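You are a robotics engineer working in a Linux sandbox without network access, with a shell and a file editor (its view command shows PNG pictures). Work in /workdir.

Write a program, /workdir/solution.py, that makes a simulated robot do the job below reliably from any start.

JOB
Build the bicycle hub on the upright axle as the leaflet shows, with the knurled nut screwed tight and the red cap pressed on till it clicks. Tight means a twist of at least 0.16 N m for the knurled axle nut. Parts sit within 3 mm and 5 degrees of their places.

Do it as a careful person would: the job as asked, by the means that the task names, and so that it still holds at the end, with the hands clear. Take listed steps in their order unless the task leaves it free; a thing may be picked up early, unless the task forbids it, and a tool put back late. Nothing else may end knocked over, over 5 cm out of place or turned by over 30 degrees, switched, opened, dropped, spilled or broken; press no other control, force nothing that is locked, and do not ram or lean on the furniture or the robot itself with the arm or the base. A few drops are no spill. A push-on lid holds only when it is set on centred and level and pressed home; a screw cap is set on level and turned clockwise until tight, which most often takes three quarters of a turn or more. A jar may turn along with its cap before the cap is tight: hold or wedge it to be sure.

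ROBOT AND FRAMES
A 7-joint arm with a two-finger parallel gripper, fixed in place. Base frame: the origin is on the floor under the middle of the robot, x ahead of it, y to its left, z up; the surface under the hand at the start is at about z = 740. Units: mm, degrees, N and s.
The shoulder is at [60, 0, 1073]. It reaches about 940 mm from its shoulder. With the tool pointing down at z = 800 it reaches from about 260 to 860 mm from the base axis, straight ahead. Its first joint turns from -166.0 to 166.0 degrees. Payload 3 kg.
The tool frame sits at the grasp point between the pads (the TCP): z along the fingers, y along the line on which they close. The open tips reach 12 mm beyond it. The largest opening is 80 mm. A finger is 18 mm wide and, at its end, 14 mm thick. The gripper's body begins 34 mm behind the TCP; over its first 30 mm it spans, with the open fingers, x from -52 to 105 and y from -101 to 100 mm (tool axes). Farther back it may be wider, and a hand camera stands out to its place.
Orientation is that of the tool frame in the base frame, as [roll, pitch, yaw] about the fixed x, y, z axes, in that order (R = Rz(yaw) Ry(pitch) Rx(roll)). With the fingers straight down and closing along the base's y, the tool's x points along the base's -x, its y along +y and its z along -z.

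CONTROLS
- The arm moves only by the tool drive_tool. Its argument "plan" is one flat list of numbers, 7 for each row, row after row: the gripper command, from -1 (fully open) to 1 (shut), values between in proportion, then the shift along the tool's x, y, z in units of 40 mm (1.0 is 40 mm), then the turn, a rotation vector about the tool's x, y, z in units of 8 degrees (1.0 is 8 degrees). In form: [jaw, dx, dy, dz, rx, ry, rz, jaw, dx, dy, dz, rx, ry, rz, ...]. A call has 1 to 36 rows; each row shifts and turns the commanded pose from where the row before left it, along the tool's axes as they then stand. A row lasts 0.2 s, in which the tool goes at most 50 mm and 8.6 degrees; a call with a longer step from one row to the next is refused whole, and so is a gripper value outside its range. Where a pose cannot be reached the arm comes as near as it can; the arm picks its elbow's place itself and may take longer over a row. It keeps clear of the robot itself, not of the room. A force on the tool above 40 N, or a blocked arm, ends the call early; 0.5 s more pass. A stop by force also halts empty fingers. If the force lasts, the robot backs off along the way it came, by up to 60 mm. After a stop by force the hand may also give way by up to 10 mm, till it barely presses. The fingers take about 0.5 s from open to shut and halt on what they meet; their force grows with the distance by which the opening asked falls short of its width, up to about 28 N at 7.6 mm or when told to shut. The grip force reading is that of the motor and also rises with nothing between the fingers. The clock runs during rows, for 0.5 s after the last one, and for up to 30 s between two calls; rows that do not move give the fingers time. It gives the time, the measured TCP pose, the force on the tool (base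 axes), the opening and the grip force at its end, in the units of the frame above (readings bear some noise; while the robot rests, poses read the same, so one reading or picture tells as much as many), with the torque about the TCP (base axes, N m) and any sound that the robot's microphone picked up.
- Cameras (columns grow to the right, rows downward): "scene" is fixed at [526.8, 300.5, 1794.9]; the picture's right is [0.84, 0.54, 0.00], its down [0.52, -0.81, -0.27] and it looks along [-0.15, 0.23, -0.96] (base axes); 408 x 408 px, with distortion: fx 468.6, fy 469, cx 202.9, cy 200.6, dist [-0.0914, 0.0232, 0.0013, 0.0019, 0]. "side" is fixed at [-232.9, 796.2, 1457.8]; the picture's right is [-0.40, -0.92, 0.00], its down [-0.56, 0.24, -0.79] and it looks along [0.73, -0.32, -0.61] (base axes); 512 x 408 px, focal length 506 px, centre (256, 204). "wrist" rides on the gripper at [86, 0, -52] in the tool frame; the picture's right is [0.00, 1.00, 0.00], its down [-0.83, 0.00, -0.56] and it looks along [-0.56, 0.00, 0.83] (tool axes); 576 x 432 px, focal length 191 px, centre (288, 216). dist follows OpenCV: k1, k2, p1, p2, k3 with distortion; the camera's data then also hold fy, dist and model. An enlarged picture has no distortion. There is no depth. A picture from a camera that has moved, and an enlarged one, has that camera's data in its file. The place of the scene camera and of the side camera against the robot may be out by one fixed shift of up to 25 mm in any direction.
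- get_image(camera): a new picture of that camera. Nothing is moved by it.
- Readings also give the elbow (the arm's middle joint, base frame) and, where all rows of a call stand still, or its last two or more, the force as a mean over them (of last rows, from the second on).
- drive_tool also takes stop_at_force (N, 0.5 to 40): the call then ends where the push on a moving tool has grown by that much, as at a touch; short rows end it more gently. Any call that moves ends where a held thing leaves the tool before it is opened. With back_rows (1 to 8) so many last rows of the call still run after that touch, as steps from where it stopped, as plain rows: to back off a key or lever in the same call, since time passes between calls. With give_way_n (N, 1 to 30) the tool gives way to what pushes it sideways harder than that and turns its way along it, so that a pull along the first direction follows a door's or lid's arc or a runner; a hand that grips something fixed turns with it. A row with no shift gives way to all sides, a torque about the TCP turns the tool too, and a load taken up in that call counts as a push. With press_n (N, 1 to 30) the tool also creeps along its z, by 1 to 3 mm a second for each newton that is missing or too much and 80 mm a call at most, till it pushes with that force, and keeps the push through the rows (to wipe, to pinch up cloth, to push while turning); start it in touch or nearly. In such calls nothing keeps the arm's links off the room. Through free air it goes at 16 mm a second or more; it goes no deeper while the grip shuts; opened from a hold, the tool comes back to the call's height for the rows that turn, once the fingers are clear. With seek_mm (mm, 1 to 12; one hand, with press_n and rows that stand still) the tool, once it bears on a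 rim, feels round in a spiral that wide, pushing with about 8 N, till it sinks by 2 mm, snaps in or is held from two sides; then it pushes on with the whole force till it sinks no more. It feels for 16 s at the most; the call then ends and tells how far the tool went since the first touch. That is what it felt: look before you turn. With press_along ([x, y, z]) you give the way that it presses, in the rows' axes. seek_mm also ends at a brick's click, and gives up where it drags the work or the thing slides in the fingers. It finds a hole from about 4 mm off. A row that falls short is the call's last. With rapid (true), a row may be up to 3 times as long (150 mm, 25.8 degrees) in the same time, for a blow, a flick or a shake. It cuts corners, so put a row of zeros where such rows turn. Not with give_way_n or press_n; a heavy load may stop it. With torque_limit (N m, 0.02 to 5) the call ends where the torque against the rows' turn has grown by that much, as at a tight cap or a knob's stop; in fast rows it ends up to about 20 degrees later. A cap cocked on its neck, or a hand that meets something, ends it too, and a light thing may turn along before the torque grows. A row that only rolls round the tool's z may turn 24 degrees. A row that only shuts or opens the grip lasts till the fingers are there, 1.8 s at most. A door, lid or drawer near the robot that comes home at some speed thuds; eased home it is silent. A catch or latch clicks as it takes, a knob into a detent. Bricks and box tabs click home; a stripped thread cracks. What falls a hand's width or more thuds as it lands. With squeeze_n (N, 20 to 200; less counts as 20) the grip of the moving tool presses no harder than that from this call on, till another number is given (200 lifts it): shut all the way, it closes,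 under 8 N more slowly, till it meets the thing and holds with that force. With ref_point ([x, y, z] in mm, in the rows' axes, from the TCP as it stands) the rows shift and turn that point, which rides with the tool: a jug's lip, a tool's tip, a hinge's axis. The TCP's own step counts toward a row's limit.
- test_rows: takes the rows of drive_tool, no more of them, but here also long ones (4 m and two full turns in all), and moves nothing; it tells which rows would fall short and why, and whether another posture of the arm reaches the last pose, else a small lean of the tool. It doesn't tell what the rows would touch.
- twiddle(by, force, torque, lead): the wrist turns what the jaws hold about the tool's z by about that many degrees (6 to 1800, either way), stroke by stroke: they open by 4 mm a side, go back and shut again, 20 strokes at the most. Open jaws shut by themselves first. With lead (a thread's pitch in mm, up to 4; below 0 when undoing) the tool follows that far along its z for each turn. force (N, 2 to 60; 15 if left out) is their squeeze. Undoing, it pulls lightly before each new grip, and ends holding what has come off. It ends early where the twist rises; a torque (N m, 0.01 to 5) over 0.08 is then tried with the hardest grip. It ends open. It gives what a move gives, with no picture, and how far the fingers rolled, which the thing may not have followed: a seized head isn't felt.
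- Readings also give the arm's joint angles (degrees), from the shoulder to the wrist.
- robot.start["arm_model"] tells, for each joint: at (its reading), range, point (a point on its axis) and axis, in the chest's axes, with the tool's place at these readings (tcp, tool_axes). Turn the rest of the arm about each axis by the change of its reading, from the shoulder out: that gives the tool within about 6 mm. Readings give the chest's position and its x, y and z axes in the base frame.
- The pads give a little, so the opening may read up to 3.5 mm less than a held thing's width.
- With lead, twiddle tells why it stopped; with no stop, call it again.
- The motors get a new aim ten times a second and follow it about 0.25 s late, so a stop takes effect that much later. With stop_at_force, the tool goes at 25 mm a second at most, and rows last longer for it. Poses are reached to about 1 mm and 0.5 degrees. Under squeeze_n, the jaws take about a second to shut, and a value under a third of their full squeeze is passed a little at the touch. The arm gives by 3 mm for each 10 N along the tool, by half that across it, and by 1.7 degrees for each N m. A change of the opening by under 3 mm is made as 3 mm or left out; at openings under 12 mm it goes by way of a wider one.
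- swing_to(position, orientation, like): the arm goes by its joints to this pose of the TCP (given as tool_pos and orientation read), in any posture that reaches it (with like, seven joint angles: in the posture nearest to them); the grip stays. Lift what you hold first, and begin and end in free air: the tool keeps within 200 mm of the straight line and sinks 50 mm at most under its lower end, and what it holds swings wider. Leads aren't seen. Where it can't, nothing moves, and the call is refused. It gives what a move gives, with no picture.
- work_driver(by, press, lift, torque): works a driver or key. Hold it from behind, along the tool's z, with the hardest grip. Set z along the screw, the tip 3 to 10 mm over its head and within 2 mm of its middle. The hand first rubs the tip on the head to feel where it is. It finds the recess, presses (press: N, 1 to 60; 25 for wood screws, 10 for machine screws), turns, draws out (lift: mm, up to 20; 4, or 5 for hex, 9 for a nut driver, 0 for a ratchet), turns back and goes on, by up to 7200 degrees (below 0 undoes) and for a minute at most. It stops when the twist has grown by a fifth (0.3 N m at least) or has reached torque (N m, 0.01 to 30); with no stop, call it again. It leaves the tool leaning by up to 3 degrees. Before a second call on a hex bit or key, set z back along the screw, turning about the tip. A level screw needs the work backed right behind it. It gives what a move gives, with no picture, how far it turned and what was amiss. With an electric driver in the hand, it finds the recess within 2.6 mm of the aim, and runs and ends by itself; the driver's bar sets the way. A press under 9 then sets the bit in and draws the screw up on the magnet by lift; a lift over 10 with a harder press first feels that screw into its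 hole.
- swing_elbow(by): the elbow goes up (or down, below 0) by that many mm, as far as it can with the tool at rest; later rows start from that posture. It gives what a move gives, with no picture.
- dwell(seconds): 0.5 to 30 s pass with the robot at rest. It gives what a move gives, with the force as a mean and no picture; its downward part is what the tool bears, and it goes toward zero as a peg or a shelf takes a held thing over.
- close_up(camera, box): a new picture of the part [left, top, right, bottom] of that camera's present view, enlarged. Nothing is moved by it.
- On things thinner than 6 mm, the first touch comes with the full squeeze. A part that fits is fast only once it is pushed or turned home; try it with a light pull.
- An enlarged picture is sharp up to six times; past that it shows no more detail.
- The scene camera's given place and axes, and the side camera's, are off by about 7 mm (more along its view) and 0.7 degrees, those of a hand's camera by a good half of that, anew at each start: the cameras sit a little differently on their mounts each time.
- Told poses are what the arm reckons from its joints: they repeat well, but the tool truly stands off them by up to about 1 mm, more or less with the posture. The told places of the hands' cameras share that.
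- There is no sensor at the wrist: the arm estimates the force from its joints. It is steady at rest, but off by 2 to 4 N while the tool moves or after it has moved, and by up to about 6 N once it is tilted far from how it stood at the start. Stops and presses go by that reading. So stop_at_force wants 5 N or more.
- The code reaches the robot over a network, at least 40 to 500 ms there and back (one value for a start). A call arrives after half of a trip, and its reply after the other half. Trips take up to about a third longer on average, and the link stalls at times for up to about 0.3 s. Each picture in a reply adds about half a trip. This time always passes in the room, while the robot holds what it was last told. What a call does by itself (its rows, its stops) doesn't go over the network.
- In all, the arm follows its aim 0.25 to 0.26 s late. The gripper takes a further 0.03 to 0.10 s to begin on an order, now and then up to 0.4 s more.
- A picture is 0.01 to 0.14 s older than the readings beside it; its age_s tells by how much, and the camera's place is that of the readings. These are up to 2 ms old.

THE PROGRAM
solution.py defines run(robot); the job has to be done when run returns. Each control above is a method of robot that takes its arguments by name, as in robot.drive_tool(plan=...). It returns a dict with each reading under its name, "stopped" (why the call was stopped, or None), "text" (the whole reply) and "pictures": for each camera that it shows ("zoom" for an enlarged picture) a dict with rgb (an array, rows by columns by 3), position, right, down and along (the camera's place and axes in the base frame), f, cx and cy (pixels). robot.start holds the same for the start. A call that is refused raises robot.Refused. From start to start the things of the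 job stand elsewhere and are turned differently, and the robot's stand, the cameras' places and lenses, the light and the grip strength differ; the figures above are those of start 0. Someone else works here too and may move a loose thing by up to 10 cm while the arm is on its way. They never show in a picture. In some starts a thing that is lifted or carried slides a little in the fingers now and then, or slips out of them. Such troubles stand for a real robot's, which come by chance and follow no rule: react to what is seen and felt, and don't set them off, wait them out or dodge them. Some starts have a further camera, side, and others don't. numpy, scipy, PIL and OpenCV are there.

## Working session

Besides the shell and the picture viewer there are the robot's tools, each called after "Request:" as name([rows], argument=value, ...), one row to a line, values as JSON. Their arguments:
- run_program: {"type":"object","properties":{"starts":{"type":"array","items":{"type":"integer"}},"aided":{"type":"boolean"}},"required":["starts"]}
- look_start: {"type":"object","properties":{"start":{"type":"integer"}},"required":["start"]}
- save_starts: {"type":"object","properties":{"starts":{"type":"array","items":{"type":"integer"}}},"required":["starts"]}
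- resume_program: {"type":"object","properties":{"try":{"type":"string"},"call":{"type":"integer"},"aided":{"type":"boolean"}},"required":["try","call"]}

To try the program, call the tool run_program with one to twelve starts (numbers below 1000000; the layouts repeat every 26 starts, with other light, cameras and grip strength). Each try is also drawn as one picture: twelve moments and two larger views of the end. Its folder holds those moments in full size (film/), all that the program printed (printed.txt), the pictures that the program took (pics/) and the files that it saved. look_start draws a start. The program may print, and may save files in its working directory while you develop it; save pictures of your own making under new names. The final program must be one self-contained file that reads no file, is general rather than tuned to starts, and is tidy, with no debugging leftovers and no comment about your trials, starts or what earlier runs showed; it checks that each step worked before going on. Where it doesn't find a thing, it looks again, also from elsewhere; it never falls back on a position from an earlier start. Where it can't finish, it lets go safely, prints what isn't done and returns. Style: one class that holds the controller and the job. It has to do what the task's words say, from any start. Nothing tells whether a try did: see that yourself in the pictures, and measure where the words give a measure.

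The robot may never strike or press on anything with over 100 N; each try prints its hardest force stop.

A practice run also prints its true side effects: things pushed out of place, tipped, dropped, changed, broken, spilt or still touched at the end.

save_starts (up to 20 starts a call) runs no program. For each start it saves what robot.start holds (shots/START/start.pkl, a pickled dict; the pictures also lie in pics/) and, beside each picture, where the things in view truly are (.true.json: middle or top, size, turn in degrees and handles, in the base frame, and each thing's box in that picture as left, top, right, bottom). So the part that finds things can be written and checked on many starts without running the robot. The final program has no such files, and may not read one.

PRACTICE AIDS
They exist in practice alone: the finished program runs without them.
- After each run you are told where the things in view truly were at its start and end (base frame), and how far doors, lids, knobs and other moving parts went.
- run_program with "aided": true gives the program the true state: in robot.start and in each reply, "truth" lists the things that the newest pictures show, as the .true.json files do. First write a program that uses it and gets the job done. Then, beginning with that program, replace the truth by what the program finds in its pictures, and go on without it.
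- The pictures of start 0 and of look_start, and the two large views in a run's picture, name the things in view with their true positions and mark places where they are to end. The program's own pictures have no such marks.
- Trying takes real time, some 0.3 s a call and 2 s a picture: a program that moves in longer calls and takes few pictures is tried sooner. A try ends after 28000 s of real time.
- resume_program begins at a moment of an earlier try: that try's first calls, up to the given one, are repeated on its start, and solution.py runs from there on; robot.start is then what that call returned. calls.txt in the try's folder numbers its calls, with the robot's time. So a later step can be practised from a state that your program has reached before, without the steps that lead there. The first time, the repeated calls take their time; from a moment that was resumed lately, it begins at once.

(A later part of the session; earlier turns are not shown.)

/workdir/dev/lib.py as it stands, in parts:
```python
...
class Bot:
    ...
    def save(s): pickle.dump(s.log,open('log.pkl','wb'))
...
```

Request:
run_program(starts=[260024,520025,78007,130014,390017,650019,910004,26020,182006,442008,702012,962015])

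```text
start 260024: the program ran to its end; ended at 655 s after 316 calls; force stops 0; side effects: none; picture: runs/035_start260024/film.png
truly, at the start (base frame, mm): axle spacer middle [298.0, 684.0, 746.0], turned -115.0 degrees; sealed bearing middle [264.0, 582.0, 744.0], turned 102.0 degrees; hub shell middle [307.0, 512.0, 776.0], turned 77.0 degrees; sealed bearing middle [507.0, 355.0, 744.0], turned -12.0 degrees; axle spacer middle [756.0, 462.0, 746.0], turned -175.0 degrees; knurled axle nut middle [427.0, 359.0, 746.0], turned -127.0 degrees; axle end cap middle [317.0, 609.0, 747.0], turned -50.0 degrees
truly, at the end (base frame, mm): axle spacer middle [417.0, 530.0, 781.0], turned -128.0 degrees; sealed bearing middle [417.0, 530.0, 792.0], turned 86.0 degrees; hub shell middle [417.0, 530.0, 825.0], turned 68.0 degrees; sealed bearing middle [417.0, 531.0, 858.0], turned 6.0 degrees; axle spacer middle [417.0, 531.0, 868.0], turned -152.0 degrees; knurled axle nut middle [417.0, 530.0, 882.0], turned -116.0 degrees; axle end cap middle [417.0, 530.0, 900.0], turned -61.0 degrees; leaflet middle [575.0, 717.0, 873.0], turned -26.0 degrees
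The hub is built.

start 520025: the program ran to its end; ended at 666 s after 290 calls; force stops 0; side effects: none; picture: runs/035_start520025/film.png
truly, at the start (base frame, mm): axle spacer middle [749.0, 207.0, 746.0], turned 177.0 degrees; sealed bearing middle [627.0, 134.0, 744.0], turned -146.0 degrees; hub shell middle [723.0, -6.0, 776.0], turned -159.0 degrees; sealed bearing middle [643.0, -88.0, 744.0], turned 117.0 degrees; axle spacer middle [697.0, -104.0, 746.0], turned 179.0 degrees; knurled axle nut middle [611.0, -160.0, 746.0], turned -105.0 degrees; axle end cap middle [555.0, 131.0, 747.0], turned 76.0 degrees
truly, at the end (base frame, mm): axle spacer middle [620.0, 30.0, 868.0], turned 162.0 degrees; sealed bearing middle [620.0, 30.0, 792.0], turned -150.0 degrees; hub shell middle [620.0, 30.0, 825.0], turned -155.0 degrees; sealed bearing middle [620.0, 30.0, 858.0], turned 129.0 degrees; axle spacer middle [620.0, 30.0, 781.0], turned -158.0 degrees; knurled axle nut middle [620.0, 30.0, 882.0], turned -88.0 degrees; axle end cap middle [620.0, 30.0, 900.0], turned 65.0 degrees
The hub is built.

start 78007: the program ran to its end; ended at 711 s after 337 calls; force stops 0; side effects: none; picture: runs/035_start78007/film.png
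truly, at the start (base frame, mm): axle spacer middle [878.0, 56.0, 746.0], turned -119.0 degrees; sealed bearing middle [796.0, 189.0, 744.0], turned 71.0 degrees; hub shell middle [642.0, 250.0, 776.0], turned 129.0 degrees; sealed bearing middle [645.0, 9.0, 744.0], turned -153.0 degrees; axle spacer middle [761.0, -43.0, 746.0], turned 84.0 degrees; knurled axle nut middle [914.0, -106.0, 746.0], turned -163.0 degrees; axle end cap middle [778.0, -90.0, 747.0], turned 167.0 degrees
truly, at the end (base frame, mm): axle spacer middle [770.0, 80.0, 869.0], turned -84.0 degrees; sealed bearing middle [770.0, 80.0, 792.0], turned 54.0 degrees; hub shell middle [770.0, 80.0, 825.0], turned 114.0 degrees; sealed bearing middle [770.0, 80.0, 858.0], turned -147.0 degrees; axle spacer middle [770.0, 80.0, 781.0], turned 108.0 degrees; knurled axle nut middle [770.0, 80.0, 882.0], turned -145.0 degrees; axle end cap middle [770.0, 80.0, 900.0], turned -179.0 degrees
The hub is built.

start 130014: the program ran to its end; ended at 887 s after 398 calls; force stops 0; side effects: none; picture: runs/035_start130014/film.png
truly, at the start (base frame, mm): axle spacer middle [397.0, 652.0, 746.0], turned 70.0 degrees; sealed bearing middle [614.0, 556.0, 744.0], turned 63.0 degrees; hub shell middle [528.0, 650.0, 776.0], turned 43.0 degrees; sealed bearing middle [536.0, 341.0, 744.0], turned -163.0 degrees; axle spacer middle [688.0, 481.0, 746.0], turned 45.0 degrees; knurled axle nut middle [577.0, 595.0, 746.0], turned 154.0 degrees; axle end cap middle [430.0, 455.0, 747.0], turned 85.0 degrees
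truly, at the end (base frame, mm): axle spacer middle [523.0, 495.0, 869.0], turned 53.0 degrees; sealed bearing middle [523.0, 495.0, 792.0], turned 62.0 degrees; hub shell middle [523.0, 495.0, 825.0], turned 37.0 degrees; sealed bearing middle [524.0, 495.0, 858.0], turned -151.0 degrees; axle spacer middle [523.0, 495.0, 781.0], turned 55.0 degrees; knurled axle nut middle [523.0, 495.0, 882.0], turned 154.0 degrees; axle end cap middle [523.0, 495.0, 900.0], turned 81.0 degrees
The shell is not home yet.
A part slipped out of the fingers.
The shell is not home yet.
A part slipped out of the fingers.
The shell is not home yet.
The hub is built.

start 390017: the program ran to its end; ended at 603 s after 292 calls; force stops 0; side effects: none; picture: runs/035_start390017/film.png
truly, at the start (base frame, mm): axle spacer middle [393.0, 550.0, 746.0], turned -171.0 degrees; sealed bearing middle [468.0, 559.0, 744.0], turned -77.0 degrees; hub shell middle [343.0, 605.0, 776.0], turned 130.0 degrees; sealed bearing middle [429.0, 326.0, 744.0], turned -73.0 degrees; axle spacer middle [530.0, 259.0, 746.0], turned -9.0 degrees; knurled axle nut middle [489.0, 311.0, 746.0], turned 49.0 degrees; axle end cap middle [736.0, 297.0, 747.0], turned -102.0 degrees
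truly, at the end (base frame, mm): axle spacer middle [524.0, 425.0, 868.0], turned 173.0 degrees; sealed bearing middle [524.0, 425.0, 858.0], turned -88.0 degrees; hub shell middle [523.0, 424.0, 825.0], turned 106.0 degrees; sealed bearing middle [523.0, 424.0, 792.0], turned -74.0 degrees; axle spacer middle [523.0, 424.0, 781.0], turned 5.0 degrees; knurled axle nut middle [523.0, 424.0, 882.0], turned 60.0 degrees; axle end cap middle [523.0, 424.0, 900.0], turned -83.0 degrees; leaflet middle [651.0, 675.0, 873.0], turned -29.0 degrees
The hub is built.

start 650019: the program ran to its end; ended at 789 s after 367 calls; force stops 0; side effects: none; picture: runs/035_start650019/film.png
truly, at the start (base frame, mm): axle spacer middle [586.0, -134.0, 746.0], turned -83.0 degrees; sealed bearing middle [743.0, 169.0, 744.0], turned 173.0 degrees; hub shell middle [521.0, 292.0, 776.0], turned 36.0 degrees; sealed bearing middle [581.0, -304.0, 744.0], turned 27.0 degrees; axle spacer middle [739.0, 100.0, 746.0], turned -43.0 degrees; knurled axle nut middle [518.0, -194.0, 746.0], turned 40.0 degrees; axle end cap middle [638.0, -81.0, 747.0], turned 17.0 degrees
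truly, at the end (base frame, mm): axle spacer middle [620.0, 29.0, 868.0], turned -65.0 degrees; sealed bearing middle [620.0, 30.0, 792.0], turned 153.0 degrees; hub shell middle [620.0, 30.0, 825.0], turned -53.0 degrees; sealed bearing middle [620.0, 30.0, 858.0], turned 61.0 degrees; axle spacer middle [620.0, 30.0, 781.0], turned -54.0 degrees; knurled axle nut middle [620.0, 30.0, 882.0], turned 66.0 degrees; axle end cap middle [620.0, 30.0, 900.0], turned 28.0 degrees; leaflet middle [902.0, 56.0, 873.0], turned -88.0 degrees
A part slipped out of the fingers.
The shell is not home yet.
A part slipped out of the fingers.
The hub is built.

start 910004: the program ran to its end; ended at 773 s after 378 calls; force stops 0; side effects: none; picture: runs/035_start910004/film.png
truly, at the start (base frame, mm): axle spacer middle [554.0, 383.0, 746.0], turned 87.0 degrees; sealed bearing middle [491.0, 526.0, 744.0], turned 125.0 degrees; hub shell middle [695.0, 383.0, 776.0], turned 9.0 degrees; sealed bearing middle [855.0, 216.0, 744.0], turned 53.0 degrees; axle spacer middle [603.0, 201.0, 746.0], turned -166.0 degrees; knurled axle nut middle [778.0, 187.0, 746.0], turned -104.0 degrees; axle end cap middle [765.0, 359.0, 747.0], turned -55.0 degrees
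truly, at the end (base frame, mm): axle spacer middle [664.0, 283.0, 781.0], turned 71.0 degrees; sealed bearing middle [665.0, 283.0, 858.0], turned 100.0 degrees; hub shell middle [665.0, 283.0, 825.0], turned 3.0 degrees; sealed bearing middle [665.0, 283.0, 792.0], turned 57.0 degrees; axle spacer middle [664.0, 283.0, 868.0], turned 171.0 degrees; knurled axle nut middle [665.0, 283.0, 882.0], turned -100.0 degrees; axle end cap middle [665.0, 283.0, 900.0], turned -58.0 degrees; leaflet middle [795.0, 539.0, 873.0], turned -44.0 degrees
The spacer was not taken; trying again.
A part slipped out of the fingers.
The nut is not home yet.
The hub is built.

start 26020: the program ran to its end; ended at 742 s after 330 calls; force stops 0; side effects: none; picture: runs/035_start26020/film.png
truly, at the start (base frame, mm): axle spacer middle [481.0, 513.0, 746.0], turned -152.0 degrees; sealed bearing middle [306.0, 758.0, 744.0], turned -138.0 degrees; hub shell middle [428.0, 679.0, 776.0], turned 158.0 degrees; sealed bearing middle [317.0, 696.0, 744.0], turned -30.0 degrees; axle spacer middle [510.0, 448.0, 746.0], turned 70.0 degrees; knurled axle nut middle [257.0, 664.0, 746.0], turned -111.0 degrees; axle end cap middle [275.0, 561.0, 747.0], turned 150.0 degrees
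truly, at the end (base frame, mm): axle spacer middle [382.0, 566.0, 781.0], turned -142.0 degrees; sealed bearing middle [382.0, 566.0, 858.0], turned -96.0 degrees; hub shell middle [382.0, 566.0, 825.0], turned 156.0 degrees; sealed bearing middle [382.0, 565.0, 792.0], turned -28.0 degrees; axle spacer middle [382.0, 566.0, 869.0], turned 86.0 degrees; knurled axle nut middle [382.0, 566.0, 882.0], turned -124.0 degrees; axle end cap middle [382.0, 566.0, 900.0], turned 142.0 degrees
The bearing was not taken; trying again.
The hub is built.

start 182006: the program ran to its end; ended at 601 s after 293 calls; force stops 0; side effects: none; picture: runs/035_start182006/film.png
truly, at the start (base frame, mm): axle spacer middle [495.0, -536.0, 746.0], turned -51.0 degrees; sealed bearing middle [678.0, -264.0, 744.0], turned -121.0 degrees; hub shell middle [630.0, -384.0, 776.0], turned 153.0 degrees; sealed bearing middle [552.0, -503.0, 744.0], turned 161.0 degrees; axle spacer middle [441.0, -558.0, 746.0], turned -24.0 degrees; knurled axle nut middle [324.0, -669.0, 746.0], turned 4.0 degrees; axle end cap middle [304.0, -349.0, 747.0], turned -169.0 degrees
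truly, at the end (base frame, mm): axle spacer middle [460.0, -417.0, 781.0], turned -46.0 degrees; sealed bearing middle [460.0, -418.0, 858.0], turned -144.0 degrees; hub shell middle [459.0, -417.0, 825.0], turned 139.0 degrees; sealed bearing middle [459.0, -417.0, 792.0], turned 167.0 degrees; axle spacer middle [460.0, -418.0, 869.0], turned -14.0 degrees; knurled axle nut middle [460.0, -417.0, 882.0], turned 28.0 degrees; axle end cap middle [460.0, -417.0, 900.0], turned -160.0 degrees
The hub is built.

start 442008: the program ran to its end; ended at 806 s after 422 calls; force stops 0; side effects: none; picture: runs/035_start442008/film.png
truly, at the start (base frame, mm): axle spacer middle [603.0, 531.0, 746.0], turned 144.0 degrees; sealed bearing middle [692.0, 531.0, 744.0], turned -86.0 degrees; hub shell middle [613.0, 280.0, 776.0], turned 121.0 degrees; sealed bearing middle [692.0, 134.0, 744.0], turned 59.0 degrees; axle spacer middle [652.0, 387.0, 746.0], turned -108.0 degrees; knurled axle nut middle [476.0, 397.0, 746.0], turned -102.0 degrees; axle end cap middle [491.0, 208.0, 747.0], turned 64.0 degrees
truly, at the end (base frame, mm): axle spacer middle [570.0, 430.0, 869.0], turned 139.0 degrees; sealed bearing middle [570.0, 430.0, 792.0], turned -110.0 degrees; hub shell middle [570.0, 430.0, 825.0], turned 122.0 degrees; sealed bearing middle [570.0, 430.0, 858.0], turned 92.0 degrees; axle spacer middle [570.0, 430.0, 781.0], turned -103.0 degrees; knurled axle nut middle [570.0, 430.0, 882.0], turned -106.0 degrees; axle end cap middle [570.0, 430.0, 900.0], turned 76.0 degrees; leaflet middle [828.0, 426.0, 873.0], turned -89.0 degrees
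A part slipped out of the fingers.
A part slipped out of the fingers.
The shell is not home yet.
The shell was not found where it had been seen; trying again.
The bearing was not taken; trying again.
The hub is built.

start 702012: the program ran to its end; ended at 694 s after 338 calls; force stops 0; side effects: none; picture: runs/035_start702012/film.png
truly, at the start (base frame, mm): axle spacer middle [573.0, 389.0, 746.0], turned 96.0 degrees; sealed bearing middle [320.0, 506.0, 744.0], turned 0.0 degrees; hub shell middle [374.0, 571.0, 776.0], turned -146.0 degrees; sealed bearing middle [812.0, 446.0, 744.0], turned 175.0 degrees; axle spacer middle [358.0, 635.0, 746.0], turned -139.0 degrees; knurled axle nut middle [376.0, 381.0, 746.0], turned 39.0 degrees; axle end cap middle [637.0, 479.0, 747.0], turned 74.0 degrees
truly, at the end (base frame, mm): axle spacer middle [452.0, 495.0, 781.0], turned 113.0 degrees; sealed bearing middle [452.0, 495.0, 792.0], turned -7.0 degrees; hub shell middle [452.0, 495.0, 825.0], turned -163.0 degrees; sealed bearing middle [453.0, 495.0, 858.0], turned -167.0 degrees; axle spacer middle [453.0, 495.0, 869.0], turned -154.0 degrees; knurled axle nut middle [452.0, 495.0, 882.0], turned 41.0 degrees; axle end cap middle [452.0, 495.0, 900.0], turned 86.0 degrees; leaflet middle [635.0, 732.0, 873.0], turned -56.0 degrees
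The bearing was not taken; trying again.
The hub is built.

start 962015: the program ran to its end; ended at 650 s after 303 calls; force stops 0; side effects: none; picture: runs/035_start962015/film.png
truly, at the start (base frame, mm): axle spacer middle [539.0, -463.0, 746.0], turned -65.0 degrees; sealed bearing middle [375.0, -588.0, 744.0], turned 39.0 degrees; hub shell middle [526.0, -363.0, 776.0], turned 154.0 degrees; sealed bearing middle [327.0, -668.0, 744.0], turned 69.0 degrees; axle spacer middle [355.0, -368.0, 746.0], turned 173.0 degrees; knurled axle nut middle [284.0, -558.0, 746.0], turned 131.0 degrees; axle end cap middle [351.0, -537.0, 747.0], turned 165.0 degrees
truly, at the end (base frame, mm): axle spacer middle [424.0, -453.0, 869.0], turned -84.0 degrees; sealed bearing middle [425.0, -453.0, 858.0], turned 55.0 degrees; hub shell middle [424.0, -453.0, 825.0], turned 143.0 degrees; sealed bearing middle [424.0, -452.0, 792.0], turned 83.0 degrees; axle spacer middle [424.0, -453.0, 781.0], turned 173.0 degrees; knurled axle nut middle [424.0, -453.0, 882.0], turned 136.0 degrees; axle end cap middle [424.0, -453.0, 900.0], turned 176.0 degrees; leaflet middle [614.0, -618.0, 873.0], turned -134.0 degrees
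The bearing was not taken; trying again.
The hub is built.
```

```bash
cd /workdir && cmp solution.py runs/035_start260024/solution.py && cmp solution.py runs/032_start104/solution.py && echo "same file" && grep -c "^class " solution.py && python - <<'E'
import glob,os
from PIL import Image,ImageDraw
ds=sorted(glob.glob('/workdir/runs/03[235]_*')); T=[open(d+'/printed.txt').read() for d in ds]
print(len(ds),'built',sum('The hub is built.' in t for t in T))
for k in ('slipped','was not taken','not found where','not home yet','Stopped'): print(k,sum(t.count(k) for t in T),'in',sum(k in t for t in T))
print('retries not after a slip',[(d.split('start')[1],l) for d,t in zip(ds,T) for p,l in zip(['']+t.splitlines(),t.splitlines()) if 'not home' in l and 'slipped' not in p])
ds=[d for d in ds if '/035_' in d]
W,H=200,300; M=Image.new('RGB',(W*6,H*2))
for i,d in enumerate(ds):
    f=sorted(glob.glob(d+'/pics/*.png'),key=lambda f:int(os.path.basename(f).split('_')[0]))[-1]
    im=Image.open(f).convert('RGB'); w,h=im.size
    im=im.crop((w//2-h//3,0,w//2+h//3,h)).resize((W,H)); ImageDraw.Draw(im).text((3,3),d.split('start')[1],fill='yellow')
    M.paste(im,(i%6*W,i//6*H))
M.save('/workdir/dev/ends2.png')
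E
```

```text
same file
1
36 built 36
slipped 19 in 11
was not taken 12 in 11
not found where 5 in 4
not home yet 17 in 11
Stopped 0 in 0
retries not after a slip [('130014', 'The shell is not home yet.')]
```

View /workdir/dev/ends2.png

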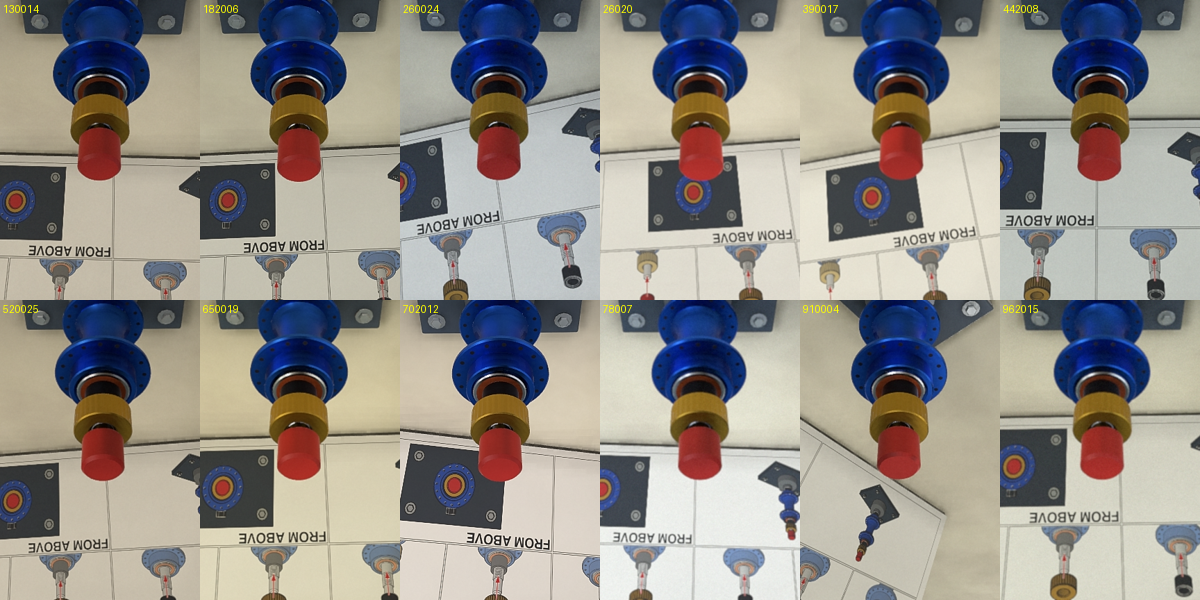

